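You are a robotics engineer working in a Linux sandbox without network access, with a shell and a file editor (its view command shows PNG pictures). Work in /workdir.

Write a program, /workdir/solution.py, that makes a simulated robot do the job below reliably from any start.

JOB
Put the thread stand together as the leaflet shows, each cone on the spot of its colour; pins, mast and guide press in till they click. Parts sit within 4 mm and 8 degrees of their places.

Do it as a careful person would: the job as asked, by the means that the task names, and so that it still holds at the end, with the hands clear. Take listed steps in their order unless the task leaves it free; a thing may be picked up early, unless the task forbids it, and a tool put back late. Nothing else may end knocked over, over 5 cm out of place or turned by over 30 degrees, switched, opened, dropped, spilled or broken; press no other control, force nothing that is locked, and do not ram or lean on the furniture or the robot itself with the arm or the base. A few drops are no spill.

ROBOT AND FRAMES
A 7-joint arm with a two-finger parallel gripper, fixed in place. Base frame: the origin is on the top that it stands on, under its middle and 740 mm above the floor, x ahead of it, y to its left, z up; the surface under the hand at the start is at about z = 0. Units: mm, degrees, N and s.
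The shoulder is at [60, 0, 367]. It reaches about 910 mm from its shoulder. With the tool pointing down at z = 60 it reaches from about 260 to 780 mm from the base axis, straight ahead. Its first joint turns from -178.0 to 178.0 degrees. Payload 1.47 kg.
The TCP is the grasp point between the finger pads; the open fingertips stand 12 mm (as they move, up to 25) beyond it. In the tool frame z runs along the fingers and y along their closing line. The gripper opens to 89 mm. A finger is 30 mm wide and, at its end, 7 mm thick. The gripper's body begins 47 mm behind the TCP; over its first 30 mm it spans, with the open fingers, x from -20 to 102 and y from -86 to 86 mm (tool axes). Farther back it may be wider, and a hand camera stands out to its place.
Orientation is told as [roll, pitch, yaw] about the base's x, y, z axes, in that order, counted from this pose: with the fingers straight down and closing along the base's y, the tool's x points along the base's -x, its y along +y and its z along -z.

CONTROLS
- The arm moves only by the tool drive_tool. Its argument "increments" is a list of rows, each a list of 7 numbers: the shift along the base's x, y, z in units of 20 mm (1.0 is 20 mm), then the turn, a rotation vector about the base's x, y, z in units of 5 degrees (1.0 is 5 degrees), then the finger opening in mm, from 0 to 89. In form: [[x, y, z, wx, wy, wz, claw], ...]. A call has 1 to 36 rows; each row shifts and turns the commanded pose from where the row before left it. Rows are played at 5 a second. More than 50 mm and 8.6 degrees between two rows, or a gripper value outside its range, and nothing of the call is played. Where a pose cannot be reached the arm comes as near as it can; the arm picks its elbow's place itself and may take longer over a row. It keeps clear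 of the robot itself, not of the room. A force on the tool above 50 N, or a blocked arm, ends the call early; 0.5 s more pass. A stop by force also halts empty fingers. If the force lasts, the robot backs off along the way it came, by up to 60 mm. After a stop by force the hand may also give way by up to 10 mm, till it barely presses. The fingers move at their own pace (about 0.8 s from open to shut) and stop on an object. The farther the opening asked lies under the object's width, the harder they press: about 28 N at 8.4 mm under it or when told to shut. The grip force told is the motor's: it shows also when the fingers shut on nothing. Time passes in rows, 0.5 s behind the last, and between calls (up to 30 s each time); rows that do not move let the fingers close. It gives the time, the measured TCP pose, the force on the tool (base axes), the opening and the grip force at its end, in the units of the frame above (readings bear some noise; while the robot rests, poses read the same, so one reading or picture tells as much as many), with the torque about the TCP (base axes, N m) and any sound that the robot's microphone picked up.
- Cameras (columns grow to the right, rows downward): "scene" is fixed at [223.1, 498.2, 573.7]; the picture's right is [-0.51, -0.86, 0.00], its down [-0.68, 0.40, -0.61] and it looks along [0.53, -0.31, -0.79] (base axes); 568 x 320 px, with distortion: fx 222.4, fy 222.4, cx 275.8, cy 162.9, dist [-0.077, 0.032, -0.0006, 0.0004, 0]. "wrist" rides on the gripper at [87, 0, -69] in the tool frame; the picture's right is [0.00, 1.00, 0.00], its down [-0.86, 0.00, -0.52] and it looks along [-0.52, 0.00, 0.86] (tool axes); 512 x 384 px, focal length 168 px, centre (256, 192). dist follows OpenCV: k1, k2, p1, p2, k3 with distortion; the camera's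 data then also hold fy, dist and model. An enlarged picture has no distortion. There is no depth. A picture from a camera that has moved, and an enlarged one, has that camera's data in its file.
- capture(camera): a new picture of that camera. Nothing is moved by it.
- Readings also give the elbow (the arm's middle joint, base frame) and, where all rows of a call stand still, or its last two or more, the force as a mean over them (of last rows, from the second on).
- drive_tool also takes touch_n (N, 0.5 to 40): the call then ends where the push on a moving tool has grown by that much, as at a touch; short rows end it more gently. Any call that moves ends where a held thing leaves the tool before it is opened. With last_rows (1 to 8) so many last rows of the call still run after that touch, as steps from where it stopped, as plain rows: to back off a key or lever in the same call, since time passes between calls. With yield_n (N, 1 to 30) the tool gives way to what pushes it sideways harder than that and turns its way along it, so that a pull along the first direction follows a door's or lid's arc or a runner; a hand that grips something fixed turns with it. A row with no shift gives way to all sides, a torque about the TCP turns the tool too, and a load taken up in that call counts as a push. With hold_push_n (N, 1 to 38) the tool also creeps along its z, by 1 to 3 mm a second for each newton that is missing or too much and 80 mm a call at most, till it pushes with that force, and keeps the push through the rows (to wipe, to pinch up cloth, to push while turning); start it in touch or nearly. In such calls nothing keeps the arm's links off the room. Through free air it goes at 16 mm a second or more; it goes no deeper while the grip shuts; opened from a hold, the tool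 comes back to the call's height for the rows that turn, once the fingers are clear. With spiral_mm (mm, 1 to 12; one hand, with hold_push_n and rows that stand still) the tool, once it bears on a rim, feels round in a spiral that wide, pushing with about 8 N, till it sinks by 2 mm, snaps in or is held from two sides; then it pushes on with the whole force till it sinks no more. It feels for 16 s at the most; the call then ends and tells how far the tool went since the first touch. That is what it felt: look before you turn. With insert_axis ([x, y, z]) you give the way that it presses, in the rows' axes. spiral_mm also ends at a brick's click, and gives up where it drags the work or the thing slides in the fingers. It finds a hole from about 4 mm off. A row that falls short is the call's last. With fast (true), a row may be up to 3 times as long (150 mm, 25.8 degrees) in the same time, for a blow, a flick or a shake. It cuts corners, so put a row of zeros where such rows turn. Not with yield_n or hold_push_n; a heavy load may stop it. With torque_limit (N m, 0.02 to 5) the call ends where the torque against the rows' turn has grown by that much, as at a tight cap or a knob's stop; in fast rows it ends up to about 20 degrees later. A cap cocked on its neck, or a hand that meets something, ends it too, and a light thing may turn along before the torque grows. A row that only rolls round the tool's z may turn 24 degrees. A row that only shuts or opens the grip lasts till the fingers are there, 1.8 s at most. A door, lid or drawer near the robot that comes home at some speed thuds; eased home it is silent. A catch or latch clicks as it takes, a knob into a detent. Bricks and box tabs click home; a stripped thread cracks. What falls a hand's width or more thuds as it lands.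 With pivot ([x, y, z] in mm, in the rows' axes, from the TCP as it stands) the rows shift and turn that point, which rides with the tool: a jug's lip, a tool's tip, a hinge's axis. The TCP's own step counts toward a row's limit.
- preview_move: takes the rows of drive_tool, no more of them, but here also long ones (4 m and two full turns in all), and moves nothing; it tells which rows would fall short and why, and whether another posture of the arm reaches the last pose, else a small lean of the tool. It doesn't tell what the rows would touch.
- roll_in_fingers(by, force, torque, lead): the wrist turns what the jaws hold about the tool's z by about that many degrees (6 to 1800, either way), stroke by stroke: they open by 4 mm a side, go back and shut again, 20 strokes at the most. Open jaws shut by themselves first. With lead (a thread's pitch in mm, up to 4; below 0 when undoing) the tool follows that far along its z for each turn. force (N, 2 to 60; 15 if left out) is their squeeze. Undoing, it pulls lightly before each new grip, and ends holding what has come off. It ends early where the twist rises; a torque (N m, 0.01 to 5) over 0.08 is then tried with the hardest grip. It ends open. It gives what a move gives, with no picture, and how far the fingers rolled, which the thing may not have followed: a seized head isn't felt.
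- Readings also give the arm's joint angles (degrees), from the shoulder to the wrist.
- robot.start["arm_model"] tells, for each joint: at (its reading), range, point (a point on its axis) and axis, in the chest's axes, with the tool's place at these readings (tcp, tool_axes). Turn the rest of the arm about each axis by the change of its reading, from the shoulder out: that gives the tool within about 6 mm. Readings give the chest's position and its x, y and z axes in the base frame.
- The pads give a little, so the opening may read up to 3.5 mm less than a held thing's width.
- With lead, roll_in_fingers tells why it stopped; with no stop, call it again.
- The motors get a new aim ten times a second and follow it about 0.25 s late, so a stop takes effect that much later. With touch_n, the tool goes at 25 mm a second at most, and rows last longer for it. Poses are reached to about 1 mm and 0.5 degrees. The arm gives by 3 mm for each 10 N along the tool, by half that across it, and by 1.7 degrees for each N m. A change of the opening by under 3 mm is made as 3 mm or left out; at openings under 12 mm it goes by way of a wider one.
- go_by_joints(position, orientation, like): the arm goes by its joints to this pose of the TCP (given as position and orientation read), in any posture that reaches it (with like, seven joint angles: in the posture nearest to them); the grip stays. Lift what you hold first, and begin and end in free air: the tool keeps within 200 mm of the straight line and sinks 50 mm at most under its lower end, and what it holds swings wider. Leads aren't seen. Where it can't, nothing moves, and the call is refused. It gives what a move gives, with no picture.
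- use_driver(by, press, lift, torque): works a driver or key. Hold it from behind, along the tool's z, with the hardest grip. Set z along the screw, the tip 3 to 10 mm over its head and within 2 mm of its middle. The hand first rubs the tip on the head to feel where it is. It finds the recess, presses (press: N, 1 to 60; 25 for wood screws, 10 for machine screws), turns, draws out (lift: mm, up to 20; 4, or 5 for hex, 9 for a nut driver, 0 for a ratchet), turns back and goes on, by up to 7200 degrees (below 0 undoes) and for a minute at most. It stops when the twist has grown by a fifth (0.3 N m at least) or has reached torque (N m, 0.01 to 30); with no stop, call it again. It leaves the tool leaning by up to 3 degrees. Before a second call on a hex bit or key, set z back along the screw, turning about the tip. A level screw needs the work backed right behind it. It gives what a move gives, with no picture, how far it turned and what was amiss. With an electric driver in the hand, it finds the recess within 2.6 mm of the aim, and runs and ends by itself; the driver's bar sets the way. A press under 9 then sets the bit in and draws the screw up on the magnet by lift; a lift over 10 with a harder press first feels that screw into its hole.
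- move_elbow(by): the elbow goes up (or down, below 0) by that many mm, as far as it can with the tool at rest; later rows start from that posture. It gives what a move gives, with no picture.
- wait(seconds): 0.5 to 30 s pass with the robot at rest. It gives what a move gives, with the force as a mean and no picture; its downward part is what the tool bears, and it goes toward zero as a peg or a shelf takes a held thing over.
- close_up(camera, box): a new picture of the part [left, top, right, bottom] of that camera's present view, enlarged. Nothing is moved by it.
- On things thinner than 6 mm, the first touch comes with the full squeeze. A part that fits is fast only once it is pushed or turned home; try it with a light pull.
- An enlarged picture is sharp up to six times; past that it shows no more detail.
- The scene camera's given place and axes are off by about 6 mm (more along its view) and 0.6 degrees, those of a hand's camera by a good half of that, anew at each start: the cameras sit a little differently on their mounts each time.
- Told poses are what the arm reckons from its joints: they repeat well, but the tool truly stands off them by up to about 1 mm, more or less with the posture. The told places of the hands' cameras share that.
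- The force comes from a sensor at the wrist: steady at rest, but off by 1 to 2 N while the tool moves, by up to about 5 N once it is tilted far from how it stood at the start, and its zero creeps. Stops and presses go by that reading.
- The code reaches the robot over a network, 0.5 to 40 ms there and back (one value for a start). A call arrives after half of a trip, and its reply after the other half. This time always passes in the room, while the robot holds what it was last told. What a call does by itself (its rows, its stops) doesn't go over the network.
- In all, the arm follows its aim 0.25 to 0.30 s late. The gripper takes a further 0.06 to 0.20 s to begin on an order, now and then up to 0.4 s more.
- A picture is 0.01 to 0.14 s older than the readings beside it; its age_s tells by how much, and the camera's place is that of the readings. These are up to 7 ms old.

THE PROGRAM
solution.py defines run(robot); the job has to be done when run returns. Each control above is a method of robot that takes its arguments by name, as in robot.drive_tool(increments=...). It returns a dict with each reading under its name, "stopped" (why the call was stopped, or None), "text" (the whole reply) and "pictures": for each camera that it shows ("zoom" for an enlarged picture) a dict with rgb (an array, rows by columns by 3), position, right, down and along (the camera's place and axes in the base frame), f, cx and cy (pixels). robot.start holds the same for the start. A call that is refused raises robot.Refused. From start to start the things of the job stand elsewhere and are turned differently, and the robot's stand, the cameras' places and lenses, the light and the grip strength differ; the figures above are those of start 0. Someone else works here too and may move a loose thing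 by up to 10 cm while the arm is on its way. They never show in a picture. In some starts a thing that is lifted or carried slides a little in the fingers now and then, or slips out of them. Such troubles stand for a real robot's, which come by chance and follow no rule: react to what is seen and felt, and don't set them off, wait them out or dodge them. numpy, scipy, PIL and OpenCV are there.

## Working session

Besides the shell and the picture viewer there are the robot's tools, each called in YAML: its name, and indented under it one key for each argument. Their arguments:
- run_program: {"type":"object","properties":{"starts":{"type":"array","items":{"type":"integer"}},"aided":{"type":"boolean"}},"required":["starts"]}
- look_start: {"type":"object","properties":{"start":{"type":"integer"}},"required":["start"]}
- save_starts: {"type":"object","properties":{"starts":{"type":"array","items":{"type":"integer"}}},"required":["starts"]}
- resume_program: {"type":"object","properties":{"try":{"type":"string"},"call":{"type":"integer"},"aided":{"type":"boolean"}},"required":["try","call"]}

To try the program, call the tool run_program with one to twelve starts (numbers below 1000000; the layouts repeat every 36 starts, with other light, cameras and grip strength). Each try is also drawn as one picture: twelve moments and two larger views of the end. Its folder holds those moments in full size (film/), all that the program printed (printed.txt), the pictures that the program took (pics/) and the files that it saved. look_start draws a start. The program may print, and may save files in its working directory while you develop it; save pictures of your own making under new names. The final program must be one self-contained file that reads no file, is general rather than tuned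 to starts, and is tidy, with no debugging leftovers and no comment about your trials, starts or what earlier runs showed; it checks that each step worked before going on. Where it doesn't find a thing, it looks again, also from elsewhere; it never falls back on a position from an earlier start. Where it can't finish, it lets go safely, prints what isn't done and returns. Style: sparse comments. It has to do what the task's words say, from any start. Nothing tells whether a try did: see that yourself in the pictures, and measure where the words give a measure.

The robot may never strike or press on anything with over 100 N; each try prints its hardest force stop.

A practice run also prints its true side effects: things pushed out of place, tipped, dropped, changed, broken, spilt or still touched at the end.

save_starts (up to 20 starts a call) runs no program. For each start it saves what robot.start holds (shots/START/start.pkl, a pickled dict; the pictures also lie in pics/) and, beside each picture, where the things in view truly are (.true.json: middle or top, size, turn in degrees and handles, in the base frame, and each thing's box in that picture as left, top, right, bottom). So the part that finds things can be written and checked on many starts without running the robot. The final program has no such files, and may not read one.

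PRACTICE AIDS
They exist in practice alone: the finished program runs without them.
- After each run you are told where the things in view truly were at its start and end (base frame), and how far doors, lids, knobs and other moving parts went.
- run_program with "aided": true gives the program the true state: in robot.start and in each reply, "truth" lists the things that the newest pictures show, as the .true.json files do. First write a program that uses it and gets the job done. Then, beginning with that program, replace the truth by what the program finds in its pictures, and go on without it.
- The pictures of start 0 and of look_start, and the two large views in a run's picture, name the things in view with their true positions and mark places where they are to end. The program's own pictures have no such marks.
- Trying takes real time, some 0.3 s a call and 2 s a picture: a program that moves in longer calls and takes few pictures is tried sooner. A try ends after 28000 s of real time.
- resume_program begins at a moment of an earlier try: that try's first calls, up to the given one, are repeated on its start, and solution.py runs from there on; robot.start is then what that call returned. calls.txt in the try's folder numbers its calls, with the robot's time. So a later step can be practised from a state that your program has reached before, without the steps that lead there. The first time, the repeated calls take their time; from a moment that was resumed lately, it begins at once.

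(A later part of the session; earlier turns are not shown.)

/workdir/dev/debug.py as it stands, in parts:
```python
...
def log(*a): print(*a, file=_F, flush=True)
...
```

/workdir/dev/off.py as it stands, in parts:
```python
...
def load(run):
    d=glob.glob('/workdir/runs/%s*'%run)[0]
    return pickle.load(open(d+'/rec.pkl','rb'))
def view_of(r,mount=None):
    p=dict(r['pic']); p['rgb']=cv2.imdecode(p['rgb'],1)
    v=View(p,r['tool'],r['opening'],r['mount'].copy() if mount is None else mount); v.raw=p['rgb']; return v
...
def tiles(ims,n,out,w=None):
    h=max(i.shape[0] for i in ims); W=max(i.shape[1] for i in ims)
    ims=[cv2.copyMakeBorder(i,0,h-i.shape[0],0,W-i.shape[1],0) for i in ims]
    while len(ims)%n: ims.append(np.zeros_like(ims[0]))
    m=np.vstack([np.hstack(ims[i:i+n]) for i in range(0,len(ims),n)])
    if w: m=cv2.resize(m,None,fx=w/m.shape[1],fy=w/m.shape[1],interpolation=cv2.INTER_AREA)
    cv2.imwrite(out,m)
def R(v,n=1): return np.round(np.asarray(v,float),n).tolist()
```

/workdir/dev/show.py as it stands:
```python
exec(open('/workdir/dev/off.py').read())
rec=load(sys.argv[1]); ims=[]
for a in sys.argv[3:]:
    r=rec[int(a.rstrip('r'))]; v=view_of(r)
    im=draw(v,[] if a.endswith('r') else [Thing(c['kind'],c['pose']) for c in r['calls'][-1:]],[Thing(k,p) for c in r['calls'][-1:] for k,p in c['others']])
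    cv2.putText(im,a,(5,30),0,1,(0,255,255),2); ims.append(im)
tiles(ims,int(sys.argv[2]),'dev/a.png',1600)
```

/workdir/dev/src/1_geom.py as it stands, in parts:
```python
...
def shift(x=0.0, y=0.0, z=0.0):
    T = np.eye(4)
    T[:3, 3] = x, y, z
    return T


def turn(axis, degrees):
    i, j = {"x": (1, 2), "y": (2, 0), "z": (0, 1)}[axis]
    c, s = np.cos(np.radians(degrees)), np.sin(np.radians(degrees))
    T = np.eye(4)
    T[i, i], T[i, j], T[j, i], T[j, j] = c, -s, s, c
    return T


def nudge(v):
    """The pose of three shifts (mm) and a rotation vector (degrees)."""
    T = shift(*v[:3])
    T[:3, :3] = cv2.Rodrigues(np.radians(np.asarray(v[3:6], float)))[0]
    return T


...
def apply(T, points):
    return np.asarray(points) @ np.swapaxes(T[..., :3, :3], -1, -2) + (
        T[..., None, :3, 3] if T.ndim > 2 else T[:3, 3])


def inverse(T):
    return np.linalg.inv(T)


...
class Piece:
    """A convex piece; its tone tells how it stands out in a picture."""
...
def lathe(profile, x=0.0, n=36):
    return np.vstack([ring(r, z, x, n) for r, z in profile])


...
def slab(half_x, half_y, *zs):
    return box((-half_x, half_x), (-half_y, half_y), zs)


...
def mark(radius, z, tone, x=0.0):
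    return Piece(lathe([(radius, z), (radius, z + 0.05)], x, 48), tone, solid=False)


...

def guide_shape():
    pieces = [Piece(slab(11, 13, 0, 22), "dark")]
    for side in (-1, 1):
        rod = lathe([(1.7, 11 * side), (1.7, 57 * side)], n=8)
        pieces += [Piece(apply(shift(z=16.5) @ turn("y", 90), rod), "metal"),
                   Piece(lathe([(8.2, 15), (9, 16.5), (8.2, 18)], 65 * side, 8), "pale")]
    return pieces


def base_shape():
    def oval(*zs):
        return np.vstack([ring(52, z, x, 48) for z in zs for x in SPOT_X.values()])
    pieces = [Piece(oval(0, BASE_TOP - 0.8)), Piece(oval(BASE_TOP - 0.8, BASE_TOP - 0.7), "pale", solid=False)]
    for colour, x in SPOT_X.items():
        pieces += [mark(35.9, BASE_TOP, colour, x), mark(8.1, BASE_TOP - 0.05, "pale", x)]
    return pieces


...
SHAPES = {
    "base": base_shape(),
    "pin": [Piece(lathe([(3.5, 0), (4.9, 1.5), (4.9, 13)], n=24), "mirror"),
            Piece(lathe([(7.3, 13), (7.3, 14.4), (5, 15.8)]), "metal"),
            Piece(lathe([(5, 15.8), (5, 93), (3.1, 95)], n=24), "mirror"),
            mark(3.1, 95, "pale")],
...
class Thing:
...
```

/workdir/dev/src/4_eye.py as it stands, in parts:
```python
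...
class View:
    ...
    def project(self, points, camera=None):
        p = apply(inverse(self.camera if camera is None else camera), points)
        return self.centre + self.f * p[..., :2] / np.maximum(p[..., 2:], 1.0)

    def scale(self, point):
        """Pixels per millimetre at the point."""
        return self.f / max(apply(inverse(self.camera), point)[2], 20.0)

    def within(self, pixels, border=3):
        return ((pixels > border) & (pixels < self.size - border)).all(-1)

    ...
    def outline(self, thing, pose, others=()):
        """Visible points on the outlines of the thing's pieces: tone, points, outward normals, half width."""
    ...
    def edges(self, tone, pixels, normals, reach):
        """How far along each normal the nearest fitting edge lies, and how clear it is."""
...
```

```bash
cd /workdir; show(){ awk -v a="$2" -v b="$3" '/^   #/{n=substr($1,2)+0; if(n>=a&&n<=b){gsub(/[\[\],]/,""); printf "%s,%s,%s:%s,%s,%s  ",$4,$5,$6,$8,$9,$10; if(++k%4==0)print ""}}' runs/$1/log.txt; echo; }; 
echo pin2 s6; show 010_start6 246 280; for r in 009_start3 010_start0 010_start1 010_start5; do n=$(grep -m1 "lower pin" runs/$r/log.txt | awk '{print $NF}'); echo $r; show $r $n $((n+17)); done;  sed -n '330,460p' runs/010_start6/log.txt | cut -c1-135 | grep -v '^   #' | head -22; python3 dev/show.py 010_start6 3 52 54 55 56 57 58
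```

```text
pin2 s6
412.0,-29.7,98.8:0.3,-0.2,-1.0  411.8,-29.6,97.3:0.1,-0.5,-0.7  411.8,-29.6,95.5:0.7,-0.3,-0.4  411.9,-30.2,94.1:0.1,-0.2,-0.2  
411.6,-30.4,92.4:0.2,-0.6,-0.3  411.5,-30.3,91.3:-0.2,-0.1,0.8  411.6,-30.5,90.1:-1.3,-0.1,3.3  411.7,-30.6,89.9:-1.9,0.1,4.8  
411.8,-30.5,89.5:-1.7,-0.3,6.4  411.7,-30.5,89.4:-1.6,0.0,7.1  411.7,-30.5,88.9:-2.2,-0.2,9.4  411.5,-30.4,88.9:-1.3,-0.3,9.2  
411.1,-30.3,86.6:0.0,-0.3,5.5  411.5,-30.4,86.3:-1.6,-0.1,8.8  411.3,-30.4,86.2:-1.1,-0.1,8.9  411.5,-30.4,86.1:-1.5,0.1,10.6  
411.6,-30.4,86.1:-1.5,0.2,11.5  411.3,-30.3,91.7:0.3,-0.1,-0.6  411.3,-30.5,91.0:-0.1,-0.5,1.2  411.6,-30.4,90.3:-0.8,0.1,3.5  
411.8,-30.4,89.7:-1.6,0.1,6.0  411.7,-30.4,89.4:-1.1,-0.3,7.0  411.5,-30.6,87.0:-0.6,0.4,4.3  411.8,-30.7,86.6:-2.0,0.5,6.9  
411.7,-30.6,86.6:-1.4,0.3,7.1  411.8,-30.4,86.2:-1.9,0.6,9.9  412.0,-30.4,85.8:-2.6,0.5,11.8  411.8,-30.4,91.2:0.6,-0.7,-0.1  
411.2,-30.2,98.5:0.1,-0.5,-1.1  413.9,-30.9,98.9:0.0,-0.3,-1.0  414.0,-29.6,98.8:0.0,-0.1,-0.9  
009_start3
409.9,-97.5,97.8:0.0,0.5,-0.4  410.1,-97.6,96.2:0.0,0.2,-0.1  410.3,-97.7,94.6:0.1,0.4,-0.2  410.6,-97.7,92.9:0.1,0.5,-0.2  
410.0,-98.1,92.0:-1.0,-0.1,2.2  409.5,-98.3,90.2:-1.4,0.2,1.8  409.6,-98.2,89.2:-1.7,0.2,3.9  409.6,-98.2,88.7:-1.9,0.2,5.0  
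409.3,-98.1,86.7:-1.7,0.0,3.7  409.5,-98.3,85.9:-2.2,0.2,6.3  409.6,-98.3,85.5:-2.7,0.3,8.0  409.6,-98.3,85.2:-2.4,0.2,10.1  
409.7,-98.3,85.1:-2.5,0.2,10.9  409.4,-98.1,84.5:-2.0,0.1,12.3  409.2,-98.0,84.6:0.9,-0.2,-5.5  409.4,-98.1,84.6:0.1,0.4,0.4  
429.6,-92.8,147.8:-0.1,0.8,0.2  
010_start0
342.7,8.5,97.3:-0.1,0.3,-0.3  343.0,8.2,96.1:0.0,0.4,-0.1  342.8,8.3,94.5:-0.1,0.2,-0.1  342.8,8.1,92.8:0.2,0.4,-0.5  
342.8,8.2,91.7:0.0,0.4,0.0  342.5,8.5,90.9:-1.7,-0.3,4.2  341.9,8.4,89.8:-1.7,-0.4,3.5  341.9,8.5,88.9:-1.8,-0.9,6.0  
341.8,8.1,88.1:-1.1,0.3,7.8  341.9,8.3,87.7:-1.9,-0.6,9.2  341.9,8.4,85.4:-1.2,0.4,5.9  342.1,8.6,85.1:-2.4,-0.5,9.2  
342.1,8.4,85.0:-2.2,0.2,10.0  341.9,8.4,85.0:-1.3,-0.3,11.9  341.8,8.4,90.2:0.3,0.5,0.8  342.0,8.5,89.3:-0.7,-0.2,4.2  

010_start1
492.9,51.9,98.2:-0.1,0.1,-0.4  493.1,52.0,97.4:0.1,0.1,-0.3  493.1,51.8,95.5:-0.2,-0.1,-0.3  492.9,51.9,94.2:-0.3,-0.1,-0.3  
493.0,51.8,92.9:-0.1,-0.1,-0.2  492.4,51.8,91.5:-1.4,-0.5,0.5  492.4,51.7,90.5:-1.9,-0.5,2.9  492.4,51.7,90.5:-1.8,-0.5,2.8  
492.7,51.7,89.3:-2.7,-0.2,5.7  492.4,51.6,89.3:-1.7,-0.5,6.0  492.4,51.6,88.9:-1.9,-0.3,7.3  492.2,51.6,86.5:-0.9,-0.3,4.6  
492.2,51.6,86.5:-1.2,-0.4,5.9  492.3,51.5,86.0:-2.5,-0.5,9.4  492.3,51.5,86.0:-2.5,-0.5,9.3  492.3,51.4,85.9:-2.2,0.3,9.8  
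492.1,51.5,85.9:-1.4,-0.3,9.5  
010_start5
484.9,67.2,97.7:-0.1,0.2,-0.3  485.2,67.1,96.0:-0.1,0.0,-0.4  485.3,67.4,94.8:-0.4,0.2,-0.6  485.5,67.3,93.5:-0.2,0.0,-0.6  
485.3,67.0,91.8:0.4,0.1,-0.7  485.0,66.9,90.3:-0.8,0.0,0.8  485.0,67.0,89.6:-1.2,-0.1,2.6  484.9,67.0,88.8:-1.2,-0.2,4.4  
485.2,67.1,87.9:-1.8,-0.6,6.0  484.9,67.0,85.6:-1.6,-0.5,4.6  484.9,66.9,85.4:-1.7,0.4,6.5  485.2,66.8,84.9:-2.2,0.6,8.3  
485.0,66.9,84.9:-1.5,0.1,8.5  485.4,66.9,84.4:-2.8,0.3,10.3  485.5,67.1,84.3:-2.4,-0.1,11.0  485.7,67.2,84.0:-2.9,-0.3,12.4  
485.2,67.0,89.8:0.3,0.5,-0.6  
< push 12.4
< lower False
 fit v58 pin seen 0.75 at [407.2, -29.4, 70.3] moved [-2.7, -0.2, -1.4] [-0.1, 1.5, 0.0] err [-5.8, -0.4, -4.7] tilt 5 dyaw 
> lower pin 8.7 call 397
> push 14 12 call 397
< push 13.7
> push 13.910251820244898 12 call 409
< push 13.8
< lower False
 fit v59 pin seen 0.65 at [408.6, -31.4, 72.5] moved [-1.7, -0.1, -0.4] [-0.1, 0.9, 0.0] err [-6.4, -0.4, -5.5] tilt 5 dyaw 
> lower pin 8.7 call 422
> push 14 12 call 422
< push 12.9
> push 12.730097778307599 12 call 436
< push 14.2
< lower False
 fit v60 pin seen 0.63 at [409.5, -31.1, 72.2] moved [-1.2, -0.1, -0.2] [-0.1, 0.7, -0.0] err [-6.5, -0.1, -5.8] tilt 5 dyaw 
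> lower pin 8.7 call 450
> push 14 12 call 450
< push 7.1000000000000005
< lower True
> release call 463
```

View /workdir/dev/a.png

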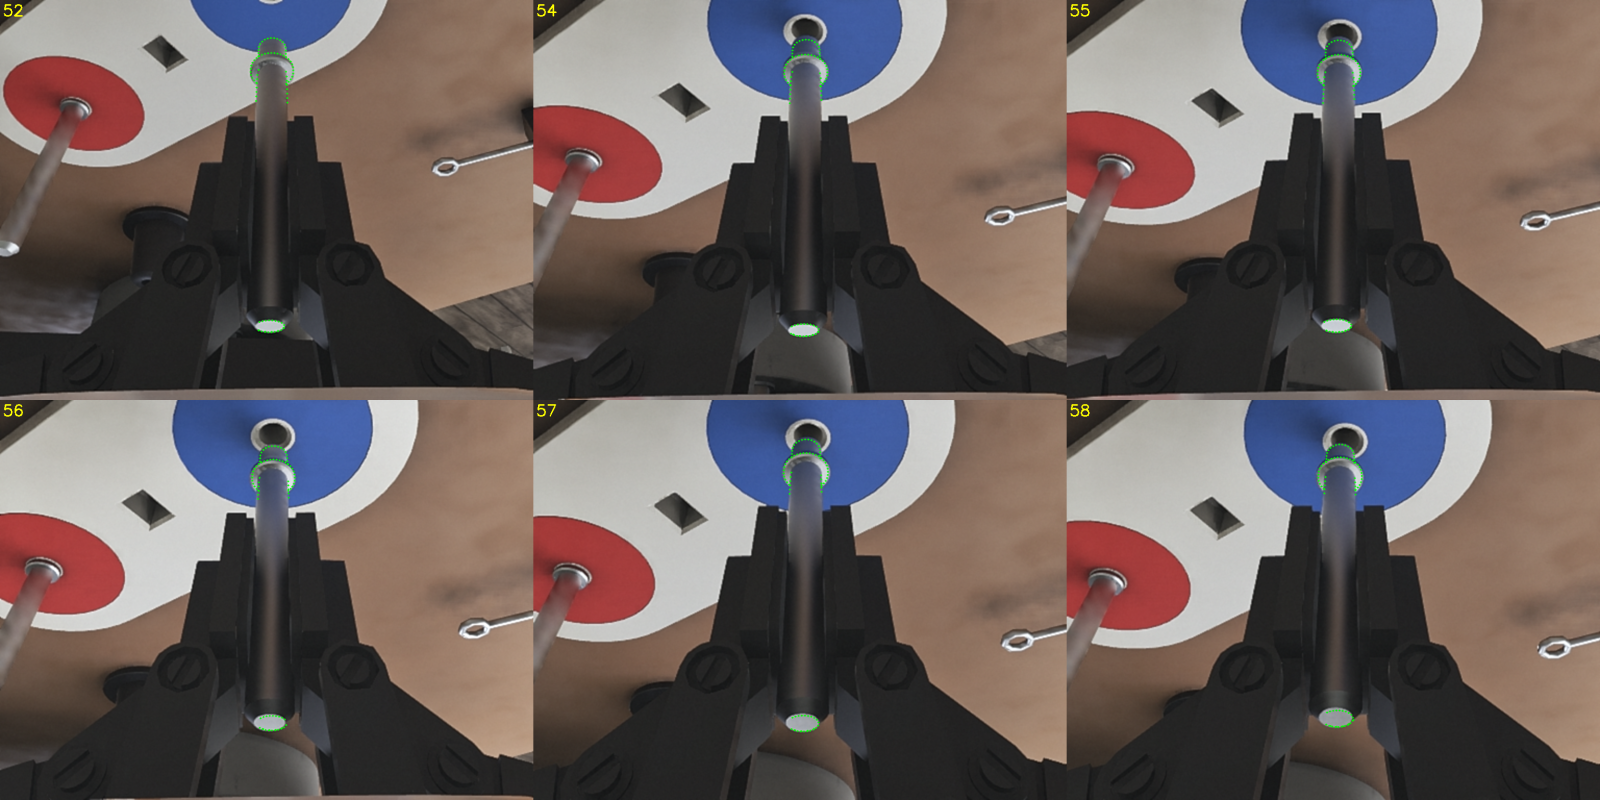

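```bash
cd /workdir; cat > dev/t3.py <<'E'
exec(open('/workdir/dev/off.py').read())
ims=[]
for run in ('009','010_start0','010_start1','010_start5'):
    rec=load(run); first=True
    for i,r in enumerate(rec):
        for c in r['calls']:
            if c['kind']==sys.argv[1] and c['frame'] is not None and first:
                first=False
                hold=inverse(r['tool'])@c['start']
                for rr,P in ((r,float(sys.argv[2])),(rec[i+2],float(sys.argv[2])),(r,float(sys.argv[3]))):
                    v=view_of(rr); T=rr['tool']@hold; th=Thing(c['kind'],T)
                    S=8 if P<50 else 4; im=cv2.resize(v.raw[...,::-1].copy(),None,fx=S,fy=S,interpolation=cv2.INTER_CUBIC)
                    for tone,p,n,h in v.outline(th,T):
                        for a in v.project(apply(T,p))*S: cv2.circle(im,(int(a[0]),int(a[1])),2,(0,255,0),-1)
                    c0=v.project(apply(T,(0,0,P)))*S
                    ims.append(cv2.getRectSubPix(im,(400,440),tuple(map(float,c0))))
ims=[ims[3*j+k] for k in range(3) for j in range(4)]
tiles(ims,4,'dev/a.png')
E
python3 dev/t3.py pin 10 93
```

```text
(no output)
```

View /workdir/dev/a.png

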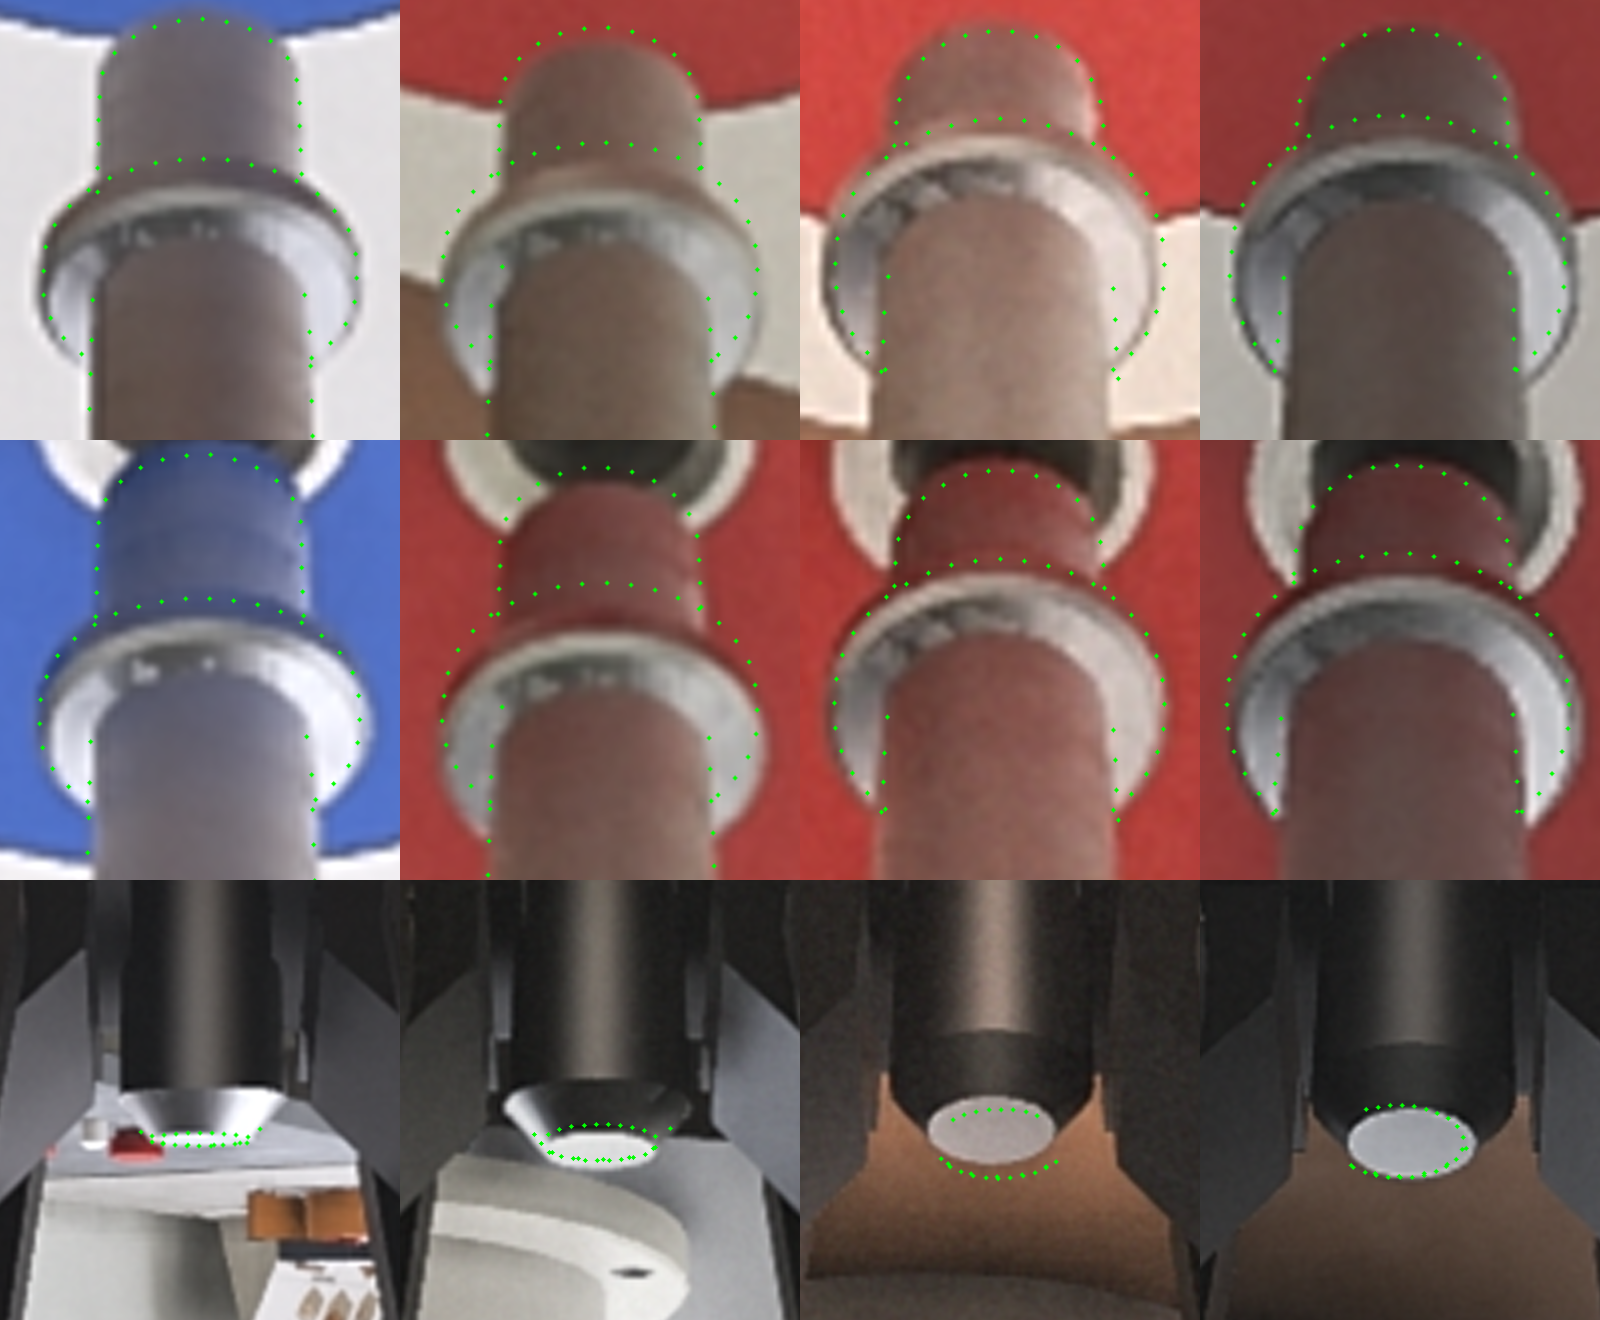

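```bash
cd /workdir; cat > dev/t3.py <<'E'
exec(open('/workdir/dev/off.py').read())
ims=[]
for run in ('009','010_start0','010_start1','010_start5'):
    rec=load(run); first=True
    for i,r in enumerate(rec):
        for c in r['calls']:
            if c['kind']=='guide' and c['frame'] is not None and first:
                first=False
                hold=inverse(r['tool'])@c['start']
                for rr,T in ((rec[i-2],rec[i-2]['calls'][-1]['pose']),(r,r['tool']@hold)):
                    v=view_of(rr); th=Thing(c['kind'],T)
                    S=3; im=cv2.resize(v.raw[...,::-1].copy(),None,fx=S,fy=S,interpolation=cv2.INTER_CUBIC)
                    for tone,p,n,h in v.outline(th,T):
                        for a in v.project(apply(T,p))*S: cv2.circle(im,(int(a[0]),int(a[1])),1,(0,255,0),-1)
                    c0=v.project(apply(T,np.array([(70,0,16),(-70,0,16)]))).mean(0)*S
                    ims.append(cv2.getRectSubPix(im,(220,1000),tuple(map(float,c0))))
tiles(ims,8,'dev/a.png')
E
python3 dev/t3.py
```

```text
(no output)
```

View /workdir/dev/a.png

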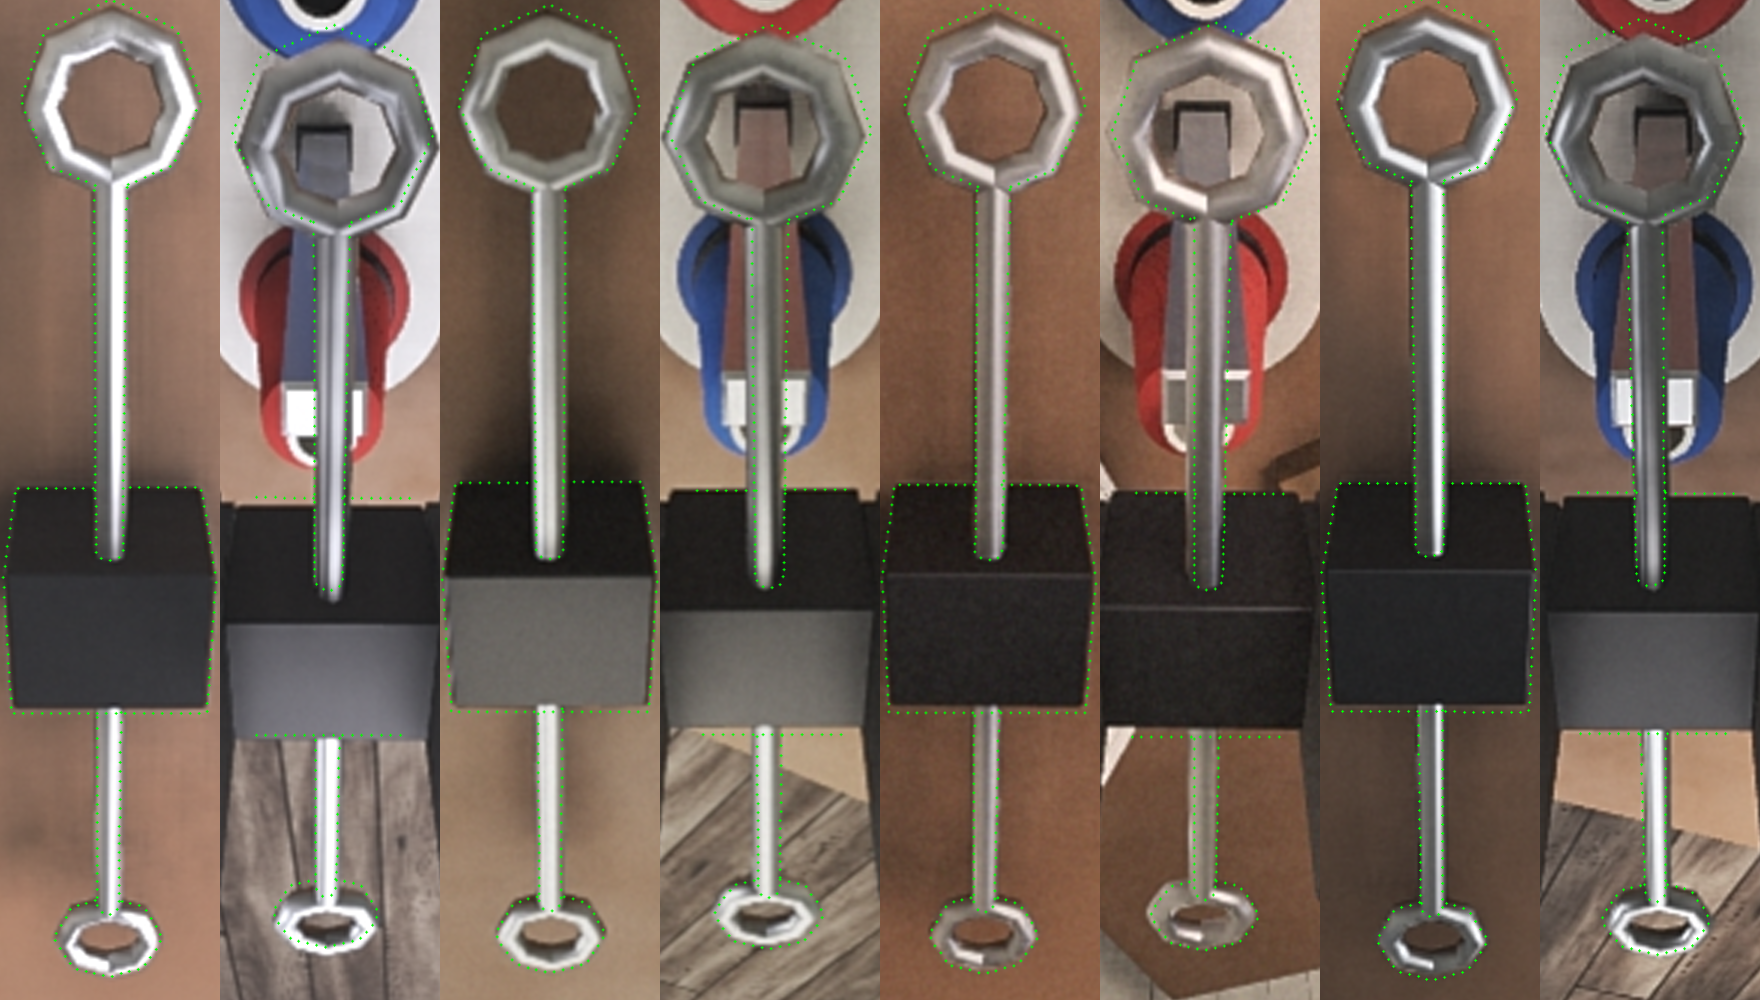

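```bash
cd /workdir; cat > dev/dims.py <<'E'
exec(open('/workdir/dev/off.py').read())
from scipy.optimize import least_squares
kind=sys.argv[1]
def guide(p):
    bx,by,bz,rz,rr,cx,ro,tube=p
    P=[Piece(slab(bx,by,0,bz),'dark')]
    for s in (-1,1):
        P+=[Piece(apply(shift(z=rz)@turn('y',90),lathe([(rr,bx*s),(rr,(cx-ro+1)*s)],n=8)),'metal'),
            Piece(lathe([(ro-tube/2,rz-tube*.87),(ro,rz),(ro-tube/2,rz+tube*.87)],cx*s,8),'metal')]
    return P
def mast(p):
    hx,hy,cx,cy,c0,c1,ch=p
    return [Piece(np.vstack([slab(hx-1.5,hy-1.5,0),slab(hx,hy,1.5,c0)]),'mirror'),Piece(slab(cx,cy,c0,c1),'dark'),
            Piece(np.vstack([slab(hx,hy,c1,203-ch),slab(hx-ch,hy-ch,203)]),'mirror'),Piece(slab(hx-ch,hy-ch,203,203.05),'pale',solid=False)]
def pin(p):
    rc,zc,rs,rt,zt=p
    return [Piece(lathe([(3.5,0),(4.9,1.5),(4.9,13)],n=24),'mirror'),Piece(lathe([(7.5,13),(7.5,14)])),mark(rc,zc,'metal'),
            Piece(lathe([(rs,15.8),(rs,zt-2),(rt,zt)],n=24),'mirror'),mark(rt,zt,'pale')]
F,p0={'guide':(guide,[11,13,22,16.5,1.7,65,9,1.7]),'mast':(mast,[6,8,8.5,10.5,13,17,1]),'pin':(pin,[7.2,14.5,5,3.1,95])}[kind]
data=[]
for d in sorted(glob.glob('runs/009*')+glob.glob('runs/010*')):
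    rec=load(os.path.basename(d)); n=0; hold=None; grp=[]
    for r in rec:
        for c in r['calls']:
            if c['kind']!=kind: continue
            if c['frame'] is None: grp.append((r,c))
            elif grp:
                if kind=='pin' or n==0: data.append([(view_of(a),b['pose'],[Thing(k,q) for k,q in b['others']]) for a,b in grp[-2:]])
                grp=[]; n+=1
p=np.array(p0,float); X=np.zeros((len(data),3))
for it in range(3):
    obs=[]; P=F(p)
    for g,grp in enumerate(data):
        for v,_,oth in grp:
            T=grp[-1][1]@nudge([X[g,0],X[g,1],0,0,0,X[g,2]])
            SHAPES['tmp']=P
            for k,pc in enumerate(P):
                keep=[q.tone for q in P]
                tone=pc.tone
                if tone is None: continue
                for q in P:
                    if q is not pc: q.tone=None if q.tone==tone else 'skip'
                t=Thing('tmp',T)
                out=[]
                import copy
                for q,kk in zip(P,keep): q.tone=kk
                allo=v.outline(t,T,oth)
                for tn,pts,nr,_ in allo:
                    if tn==tone and abs((pts@pc.planes[:,:3].T+pc.planes[:,3]).max(1)).max()<.15:
                        at=v.project(apply(T,pts)); m,cl=v.edges(tone,at,nr,3.5)
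                        ok=cl>.5
                        if ok.any(): obs.append((g,v,k,(at+m[:,None]*nr)[ok],nr[ok]))
    def res(y):
        P=F(y[:len(p)]); Xs=y[len(p):].reshape(-1,3); out=[]
        for g,v,k,pt,nr in obs:
            T=data[g][-1][1]@nudge([Xs[g,0],Xs[g,1],0,0,0,Xs[g,2]])
            out.append((v.project(apply(T,P[k].corners))@nr.T).max(0)-(pt*nr).sum(1))
        return np.r_[np.concatenate(out),(y[:len(p)]-p0)*.5,Xs.ravel()*.1]
    s=least_squares(res,np.r_[p,X.ravel()],loss='cauchy',f_scale=.4,diff_step=None,max_nfev=15)
    p=s.x[:len(p)]; X=s.x[len(p):].reshape(-1,3); print(kind,len(data),R(p,2),'med',np.median(abs(s.fun)).round(2))
print(R(X,1))
E
export OMP_NUM_THREADS=1 OPENBLAS_NUM_THREADS=1; python3 dev/dims.py guide & python3 dev/dims.py mast; python3 dev/dims.py pin; wait
```

```text
mast 6 [6.02, 8.03, 8.36, 8.27, 5.17, 25.5, 1.16] med 0.33
mast 6 [6.04, 8.04, 8.44, 8.56, 12.69, 24.64, 1.17] med 0.32
mast 6 [6.04, 8.04, 8.43, 8.53, 12.18, 24.78, 1.17] med 0.35
[[0.0, 0.6, 1.1], [0.1, -0.1, 0.3], [-0.1, 0.0, 0.1], [-0.0, 0.1, -0.4], [-0.0, 0.1, 0.3], [-0.0, -0.0, 0.0]]
guide 6 [10.99, 12.87, 20.98, 17.22, 1.64, 64.44, 8.61, 0.52] med 0.3
guide 6 [10.93, 12.86, 21.11, 17.38, 1.63, 64.23, 8.55, 0.4] med 0.31
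guide 6 [10.92, 12.86, 21.13, 17.38, 1.64, 64.17, 8.55, 0.32] med 0.31
[[-0.1, -0.1, 0.0], [-0.4, -0.2, 0.0], [-0.2, 0.0, 0.0], [-0.2, 0.0, 0.0], [-0.2, 0.0, 0.0], [-0.3, -0.0, 0.0]]
pin 12 [7.27, 15.01, 4.97, 3.05, 95.06] med 0.35
pin 12 [7.3, 15.05, 4.98, 3.06, 95.05] med 0.36
pin 12 [7.3, 15.08, 4.98, 3.06, 95.07] med 0.37
[[-0.3, 0.1, -2.0], [0.2, 0.0, 7.7], [0.1, 0.1, 7.7], [-0.1, 0.0, -0.6], [-0.1, 0.1, -1.1], [-0.1, 0.2, -4.2], [-0.2, 0.2, -3.7], [-0.1, 0.1, -0.1], [-0.1, 0.0, 2.0], [-0.2, 0.1, -1.9], [0.1, 0.1, 4.3], [0.1, 0.0, 1.2]]
```

```bash
cd /workdir; python3 - <<'E'
p='dev/src/1_geom.py'; s=open(p).read()
a=s.index('def guide_shape'); b=s.index('def base_shape')
s=s[:a]+'''def guide_shape():
    pieces = [Piece(slab(10.95, 12.9, 0.1, 21.3), "dark")]
    for side in (-1, 1):
        rod = lathe([(1.65, 11 * side), (1.65, 56 * side)], n=8)
        pieces += [Piece(apply(shift(z=17.4) @ turn("y", 90), rod), "metal"),
                   Piece(lathe([(7.4, 15.9), (8.55, 17.4), (7.4, 18.9)], 64.1 * side, 8), "metal")]
    return pieces


'''+s[b:]
s=s.replace('''            Piece(lathe([(7.3, 13), (7.3, 14.4), (5, 15.8)]), "metal"),
            Piece(lathe([(5, 15.8), (5, 93), (3.1, 95)], n=24), "mirror"),''','''            Piece(lathe([(7.5, 13), (7.5, 14.8)], n=24)),
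            mark(7.3, 15, "metal"),
            Piece(lathe([(5, 15), (5, 93), (3.1, 95)], n=24), "mirror"),''')
open(p,'w').write(s)
E
cat > dev/t3.py <<'E'
exec(open('/workdir/dev/off.py').read())
ims=[]
for run in ('009','010_start1','010_start2','010_start6'):
    rec=load(run); L=[]
    for i,r in enumerate(rec):
        for c in r['calls']:
            if c['kind']=='mast': L.append((r,c['pose'] if c['frame'] is None else c['start']))
            if c['kind']=='holder' and c['frame'] is not None: L.append((r,dict(r['things'])['mast']))
    L=[x for x in L if view_of(x[0]).within(view_of(x[0]).project(apply(x[1],(0,0,15))),10)]
    for r,T in (L[0],[x for x in L if x[1][2,3]>40][0],L[-1]):
        v=view_of(r); th=Thing('mast',T); S=int(round(12/v.scale(T[:3,3])))
        im=cv2.resize(v.raw[...,::-1].copy(),None,fx=S,fy=S,interpolation=cv2.INTER_CUBIC)
        im=(255*(im/255.)**.6).astype(np.uint8)
        for a in v.project(apply(T,th.pieces[1].corners))*S: cv2.circle(im,(int(a[0]),int(a[1])),2,(0,255,0),-1)
        ims.append(cv2.getRectSubPix(im,(400,400),tuple(map(float,v.project(apply(T,(0,0,15)))*S))))
ims=[ims[3*j+k] for k in range(3) for j in range(4)]
tiles(ims,4,'dev/a.png',1400)
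E
python3 dev/t3.py
```

```text
(no output)
```

View /workdir/dev/a.png

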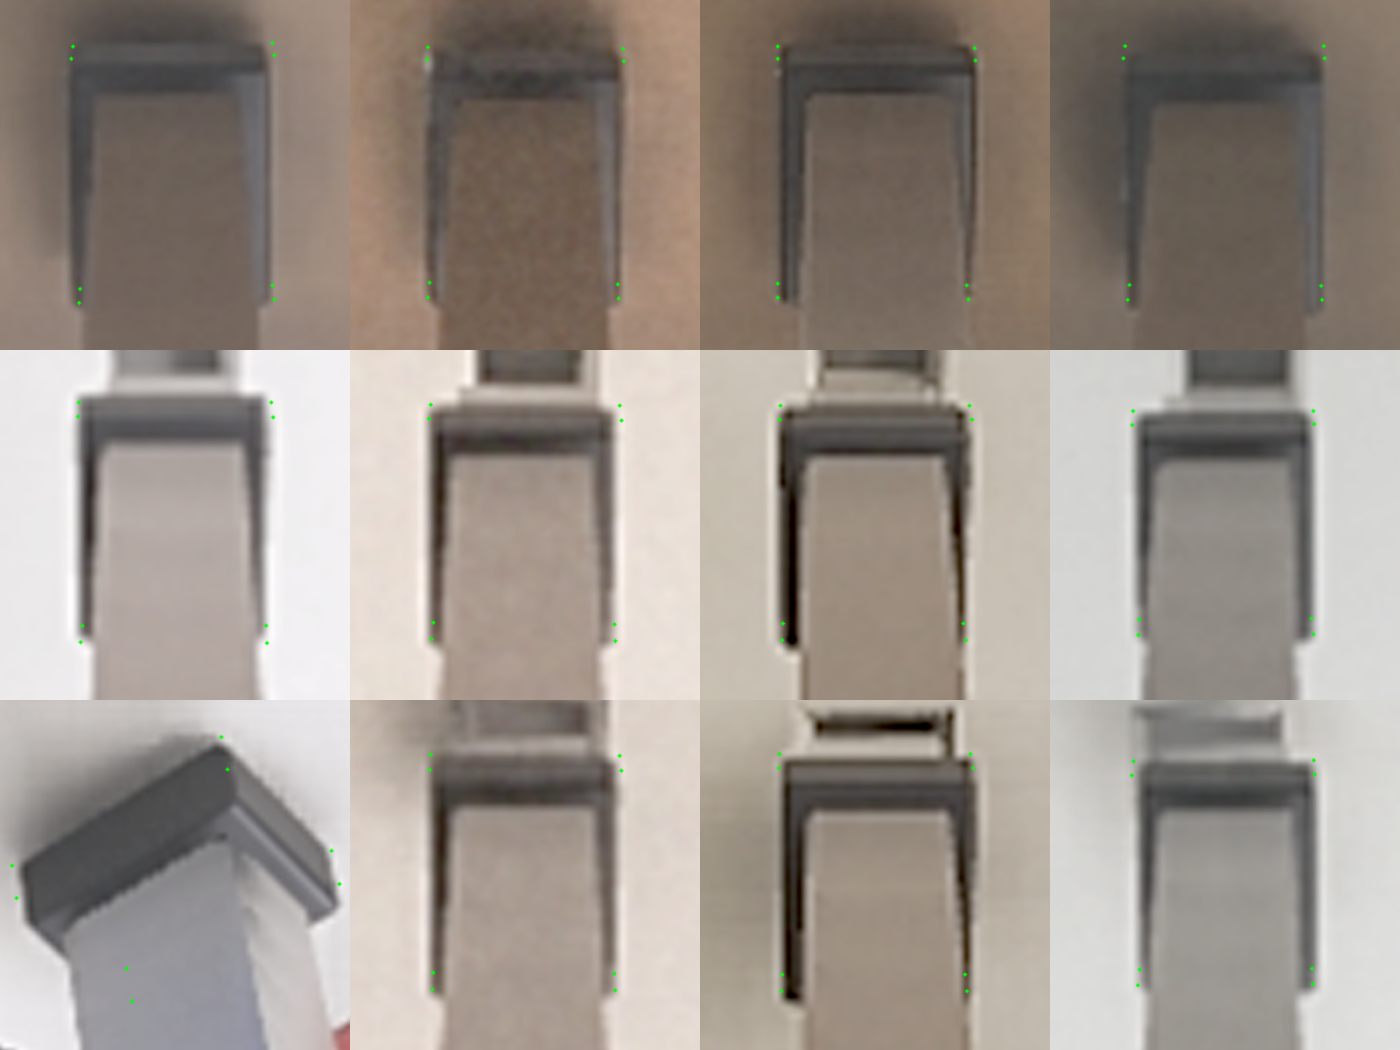

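```bash
cd /workdir; cat > dev/tr.sh <<'E'
#!/bin/bash
# tr.sh run from to : compact force trace
awk -v a="$2" -v b="$3" '/^   #/{n=substr($1,2)+0; on=(n>=a&&n<=b); if(on){s=($0~/stopped/)?"!":""; if($0~/snap/)s=s"SNAP"; if($0~/thud/)s=s"THUD"; gsub(/[\[\],]/,""); printf "%s,%s,%s:%s,%s,%s%s  ",$4,$5,$6,$8,$9,$10,s; if(++k%4==0)print ""}; next} on{ if(k%4)print ""; k=0; print substr($0,1,140)}' /workdir/runs/$1*/log.txt; echo
E
chmod +x dev/tr.sh; dev/tr.sh 010_start0 392 440; echo ======; dev/tr.sh 010_start5 336 385; echo =====; dev/tr.sh 010_start2 392 445
```

```text
322.7,-122.1,155.4:0.5,-0.2,0.1  
 fit v74 base seen 1.00 at [327.3, -53.4, 21.3] moved [-0.1, -0.0, 0.0] [0.0, 0.0, 0.0] err [-0.7, 0.6, 10.3] tilt 0 dyaw -0.0
 fit v75 holder seen 0.68 at [315.7, -116.2, 135.2] moved [-0.1, 0.1, -0.1] [-0.1, -0.1, 0.0] err [-1.3, 1.8, 0.2] tilt 0 dyaw 
321.1,-122.6,152.4:0.3,0.2,0.2  322.6,-121.9,151.1:0.4,0.1,0.0  322.6,-121.8,151.0:0.2,0.1,0.0  322.1,-123.0,151.0:0.3,0.2,-0.3  
> lower holder 21.2 call 401
321.7,-122.8,137.6:0.5,0.3,0.1!  
> push 14 6 call 402
322.0,-122.5,137.2:0.0,0.5,4.0  322.0,-122.5,137.2:0.1,0.8,3.5  322.5,-122.5,136.8:-0.5,1.0,6.4  322.5,-122.4,136.8:0.7,0.5,0.4  
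< push 6.300000000000001
< lower False
321.8,-122.1,151.1:0.6,-0.2,0.1  
 fit v76 holder seen 0.66 at [315.2, -116.6, 130.5] moved [0.2, -0.2, 0.1] [0.4, 0.5, 0.0] err [-0.8, 1.4, -0.5] tilt 2 dyaw 
322.7,-122.9,150.7:0.5,-0.1,0.3  323.9,-123.5,151.8:0.3,-0.1,0.0  322.9,-122.9,150.5:0.2,-0.2,-0.3  
> lower holder 21.2 call 413
323.0,-123.2,137.7:0.2,0.1,0.2!  
> push 14 6 call 414
323.1,-123.1,137.5:-0.3,0.5,2.7  323.3,-123.0,137.4:-0.9,0.7,6.2  323.2,-122.9,137.4:-0.1,0.4,0.7  
< push 6.1000000000000005
< lower False
320.8,-121.8,151.3:0.3,0.1,0.0  
 fit v77 holder seen 0.68 at [314.6, -116.5, 130.6] moved [-0.4, 0.3, -0.2] [0.7, 0.8, 0.0] err [-0.4, 1.5, -0.4] tilt 2 dyaw 
320.0,-119.1,151.3:0.2,-0.1,0.1  319.6,-120.5,152.3:0.4,0.0,0.0  
> lower holder 21.2 call 423
320.5,-120.4,67.6:0.4,0.0,0.1  
> push 9.112549836880365 6 call 424
320.6,-120.2,66.8:0.4,0.3,0.1  320.4,-120.4,65.2:0.6,0.1,0.1  320.3,-120.3,64.1:1.9,-0.5,0.7  320.5,-120.2,63.9:0.5,1.0,6.7  
320.3,-120.5,64.0:2.4,1.7,0.8  
< push 6.6000000000000005
< lower True
> release call 430
320.4,-120.4,64.0:0.5,0.2,0.3  342.9,-140.3,121.7:0.2,0.1,0.3  
 fit v78 base seen 1.00 at [327.3, -53.4, 21.3] moved [-0.0, -0.0, 0.0] [0.0, 0.0, -0.0] err [-0.7, 0.6, 10.3] tilt 0 dyaw -0.1
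> install red 64.0 call 434
> take red 78.0 call 434
342.9,-140.2,121.5:0.3,0.3,0.1  342.7,-140.0,146.0:0.3,0.2,0.6  712.4,-50.0,146.0:0.5,0.2,0.2  
 fit v79 red seen 0.98 at [697.1, -47.3, 50.0] moved [-0.9, 0.7, 0.0] [0.0, 0.0, 0.0] err [-0.9, 0.7, 0.0] tilt 0 dyaw 

======
492.6,69.8,155.3:-0.1,0.5,-1.0  
 fit v67 base seen 0.82 at [458.7, 8.2, 21.2] moved [-0.0, 0.2, 0.0] [0.0, 0.0, -0.0] err [-0.3, 0.2, 10.2] tilt 0 dyaw -0.2
 fit v68 holder seen 0.70 at [483.9, 66.8, 134.9] moved [0.1, 0.0, 0.0] [0.0, -0.1, -0.0] err [-1.1, -1.2, -0.1] tilt 0 dyaw 
492.7,70.0,152.3:0.2,0.5,-1.0  
> lower holder 21.2 call 344
492.6,69.8,136.8:-0.2,0.5,-0.7!  
> push 14 6 call 345
492.9,69.8,137.1:-0.9,0.4,2.3  493.1,69.8,137.0:-1.5,0.4,4.7  493.1,70.0,136.9:-1.3,-0.2,6.7  493.1,70.0,136.9:-0.5,0.4,0.2  
< push 7.2
< lower False
492.6,70.4,151.5:-0.2,0.7,-0.5  
 fit v69 holder seen 0.69 at [483.4, 67.4, 130.9] moved [-0.2, -0.1, 0.3] [-0.0, 0.1, -0.0] err [-1.6, -0.6, -0.1] tilt 0 dyaw 
494.7,70.7,151.5:0.0,1.1,-1.1  
> lower holder 21.2 call 354
494.7,70.4,138.0:0.0,0.3,-0.9!  
> push 14 6 call 355
495.0,70.4,138.1:-0.5,0.2,1.9  495.1,70.4,138.0:-1.4,-0.1,4.6  495.1,70.4,137.9:-1.3,-0.2,4.5  495.1,70.3,137.6:-1.5,0.6,6.7  
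494.1,70.5,137.8:-0.6,0.4,-1.0  
< push 7.6000000000000005
< lower False
493.8,70.2,151.5:-0.2,0.2,-0.9  
 fit v70 holder seen 0.67 at [484.8, 67.1, 130.5] moved [-0.0, -0.0, -0.3] [-0.2, 0.5, -0.0] err [-1.2, -0.9, -0.5] tilt 1 dyaw 
490.9,69.0,151.6:0.4,0.3,-1.1  491.5,70.4,151.3:0.2,0.3,-0.9  491.1,69.2,151.3:0.3,0.7,-1.0  
> lower holder 21.2 call 367
491.1,69.6,67.6:0.4,0.5,-0.7  
> push 9.048883980137116 6 call 368
491.0,69.4,66.6:0.4,0.5,-0.9  491.2,69.5,64.4:0.2,0.5,-0.5  491.4,69.4,63.9:-0.3,0.2,1.3  491.4,69.4,63.9:-1.0,0.2,2.7  
491.3,69.3,63.9:-0.9,1.2,4.3  491.3,69.3,63.9:-0.3,-0.3,4.6  491.3,69.3,63.9:-0.6,0.8,6.5  491.1,69.4,64.0:-0.1,0.6,0.0  
< push 7.6
< lower True
> release call 377
491.1,69.4,63.9:0.1,0.7,-0.8  522.0,79.4,119.9:-0.7,0.4,-0.5  
 fit v71 base seen 0.68 at [458.8, 8.0, 21.2] moved [0.2, -0.1, 0.0] [0.0, 0.0, -0.1] err [-0.2, 0.0, 10.2] tilt 0 dyaw -0.3
> install holder -64.0 call 381
> take holder 83.0 call 381
521.9,79.4,119.7:-0.7,0.4,-0.6  521.4,79.3,149.8:-0.3,0.4,-0.9  
=====
422.6,-10.4,151.5:-0.5,0.4,-2.1  423.6,-10.1,153.5:-0.6,0.2,-1.9  
> lower holder 21.2 call 393
424.0,-10.4,139.1:-0.8,0.1,-2.2!  
> push 14 6 call 394
423.9,-10.3,138.1:-0.6,0.2,-2.0  423.9,-10.3,136.0:-0.6,0.3,-2.1  423.8,-10.1,134.5:-0.5,0.2,-2.0  423.8,-10.2,133.6:-0.7,0.2,-2.1  
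423.5,-10.2,131.2:-0.5,0.3,-2.4  423.4,-10.2,130.0:-0.9,0.4,-2.1  423.5,-10.2,129.0:-0.9,0.3,-1.9  423.7,-10.2,128.7:-1.5,0.4,0.6  
424.0,-10.0,128.1:-1.5,0.4,2.2  424.0,-10.1,127.8:-1.1,0.9,2.8  424.0,-10.2,127.7:-0.9,0.7,2.6  424.3,-10.3,127.4:-1.4,0.7,4.7  
423.1,-10.0,127.6:0.6,0.0,-5.1  
< push 6.800000000000001
423.6,-10.0,126.2:0.2,-0.1,-4.3!  
> push 14 6 call 409
423.9,-10.0,126.1:-0.8,0.1,0.4  423.9,-10.0,126.0:-0.3,0.1,0.5  423.8,-10.2,125.8:0.4,0.7,0.9  423.9,-10.3,125.4:-1.0,0.1,3.1  
423.2,-10.1,128.3:-0.8,0.0,-2.1  
< push 7.300000000000001
< lower False
423.1,-9.6,152.8:-0.5,0.3,-2.4  
 fit v76 holder seen 0.95 at [414.3, -8.1, 131.1] moved [-0.6, 0.0, 0.4] [0.4, 2.5, 0.0] err [0.3, 0.9, 0.1] tilt 5 dyaw 
424.1,-9.2,152.7:-0.5,0.1,-2.2  424.0,-9.6,152.8:-0.3,0.2,-1.9  
> lower holder 21.2 call 420
424.0,-10.2,139.1:-0.3,0.4,-2.0!  
> push 14 6 call 421
424.1,-9.9,138.5:-1.0,0.5,-1.1  424.4,-9.9,138.4:-2.1,0.7,4.0  424.5,-9.8,138.4:-1.9,0.8,3.7  423.5,-10.4,134.8:-0.4,0.4,-2.0  
423.4,-10.2,133.7:-0.5,0.1,-2.1  423.2,-10.3,132.5:-0.7,0.2,-1.9  423.4,-10.4,130.1:-0.9,0.4,-1.8  423.5,-10.2,129.1:-0.9,0.2,-1.9  
423.4,-10.3,128.0:-0.7,0.3,-1.8  423.2,-10.4,126.7:-0.7,0.2,-1.6  423.6,-10.1,125.4:-1.1,0.4,0.5  423.7,-10.1,125.1:-1.3,0.1,0.8  
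< push 2.7
423.0,-9.8,68.8:-1.2,0.1,-2.3  
> push 9.124644703229261 6 call 435
423.1,-9.6,66.9:-1.0,0.1,-1.4  423.1,-9.6,66.8:-2.0,0.3,1.6  423.0,-9.5,66.4:-2.5,0.5,3.3  422.9,-9.6,66.3:-2.5,0.5,3.2  
422.8,-9.5,66.0:-2.7,0.6,4.0  422.6,-9.9,66.4:-1.6,1.6,-3.0  
< push 6.1
< lower True
> release call 442
423.2,-10.2,66.6:-0.7,0.1,-1.8  452.4,-15.0,124.1:-0.4,0.3,-1.8  
 fit v77 base seen 0.90 at [360.8, -44.4, 21.2] moved [-0.2, -0.0, 0.0] [0.0, 0.0, -0.0] err [0.8, 0.6, 10.2] tilt 0 dyaw 0.3
> install red 64.0 call 446
> take red 78.0 call 446
```

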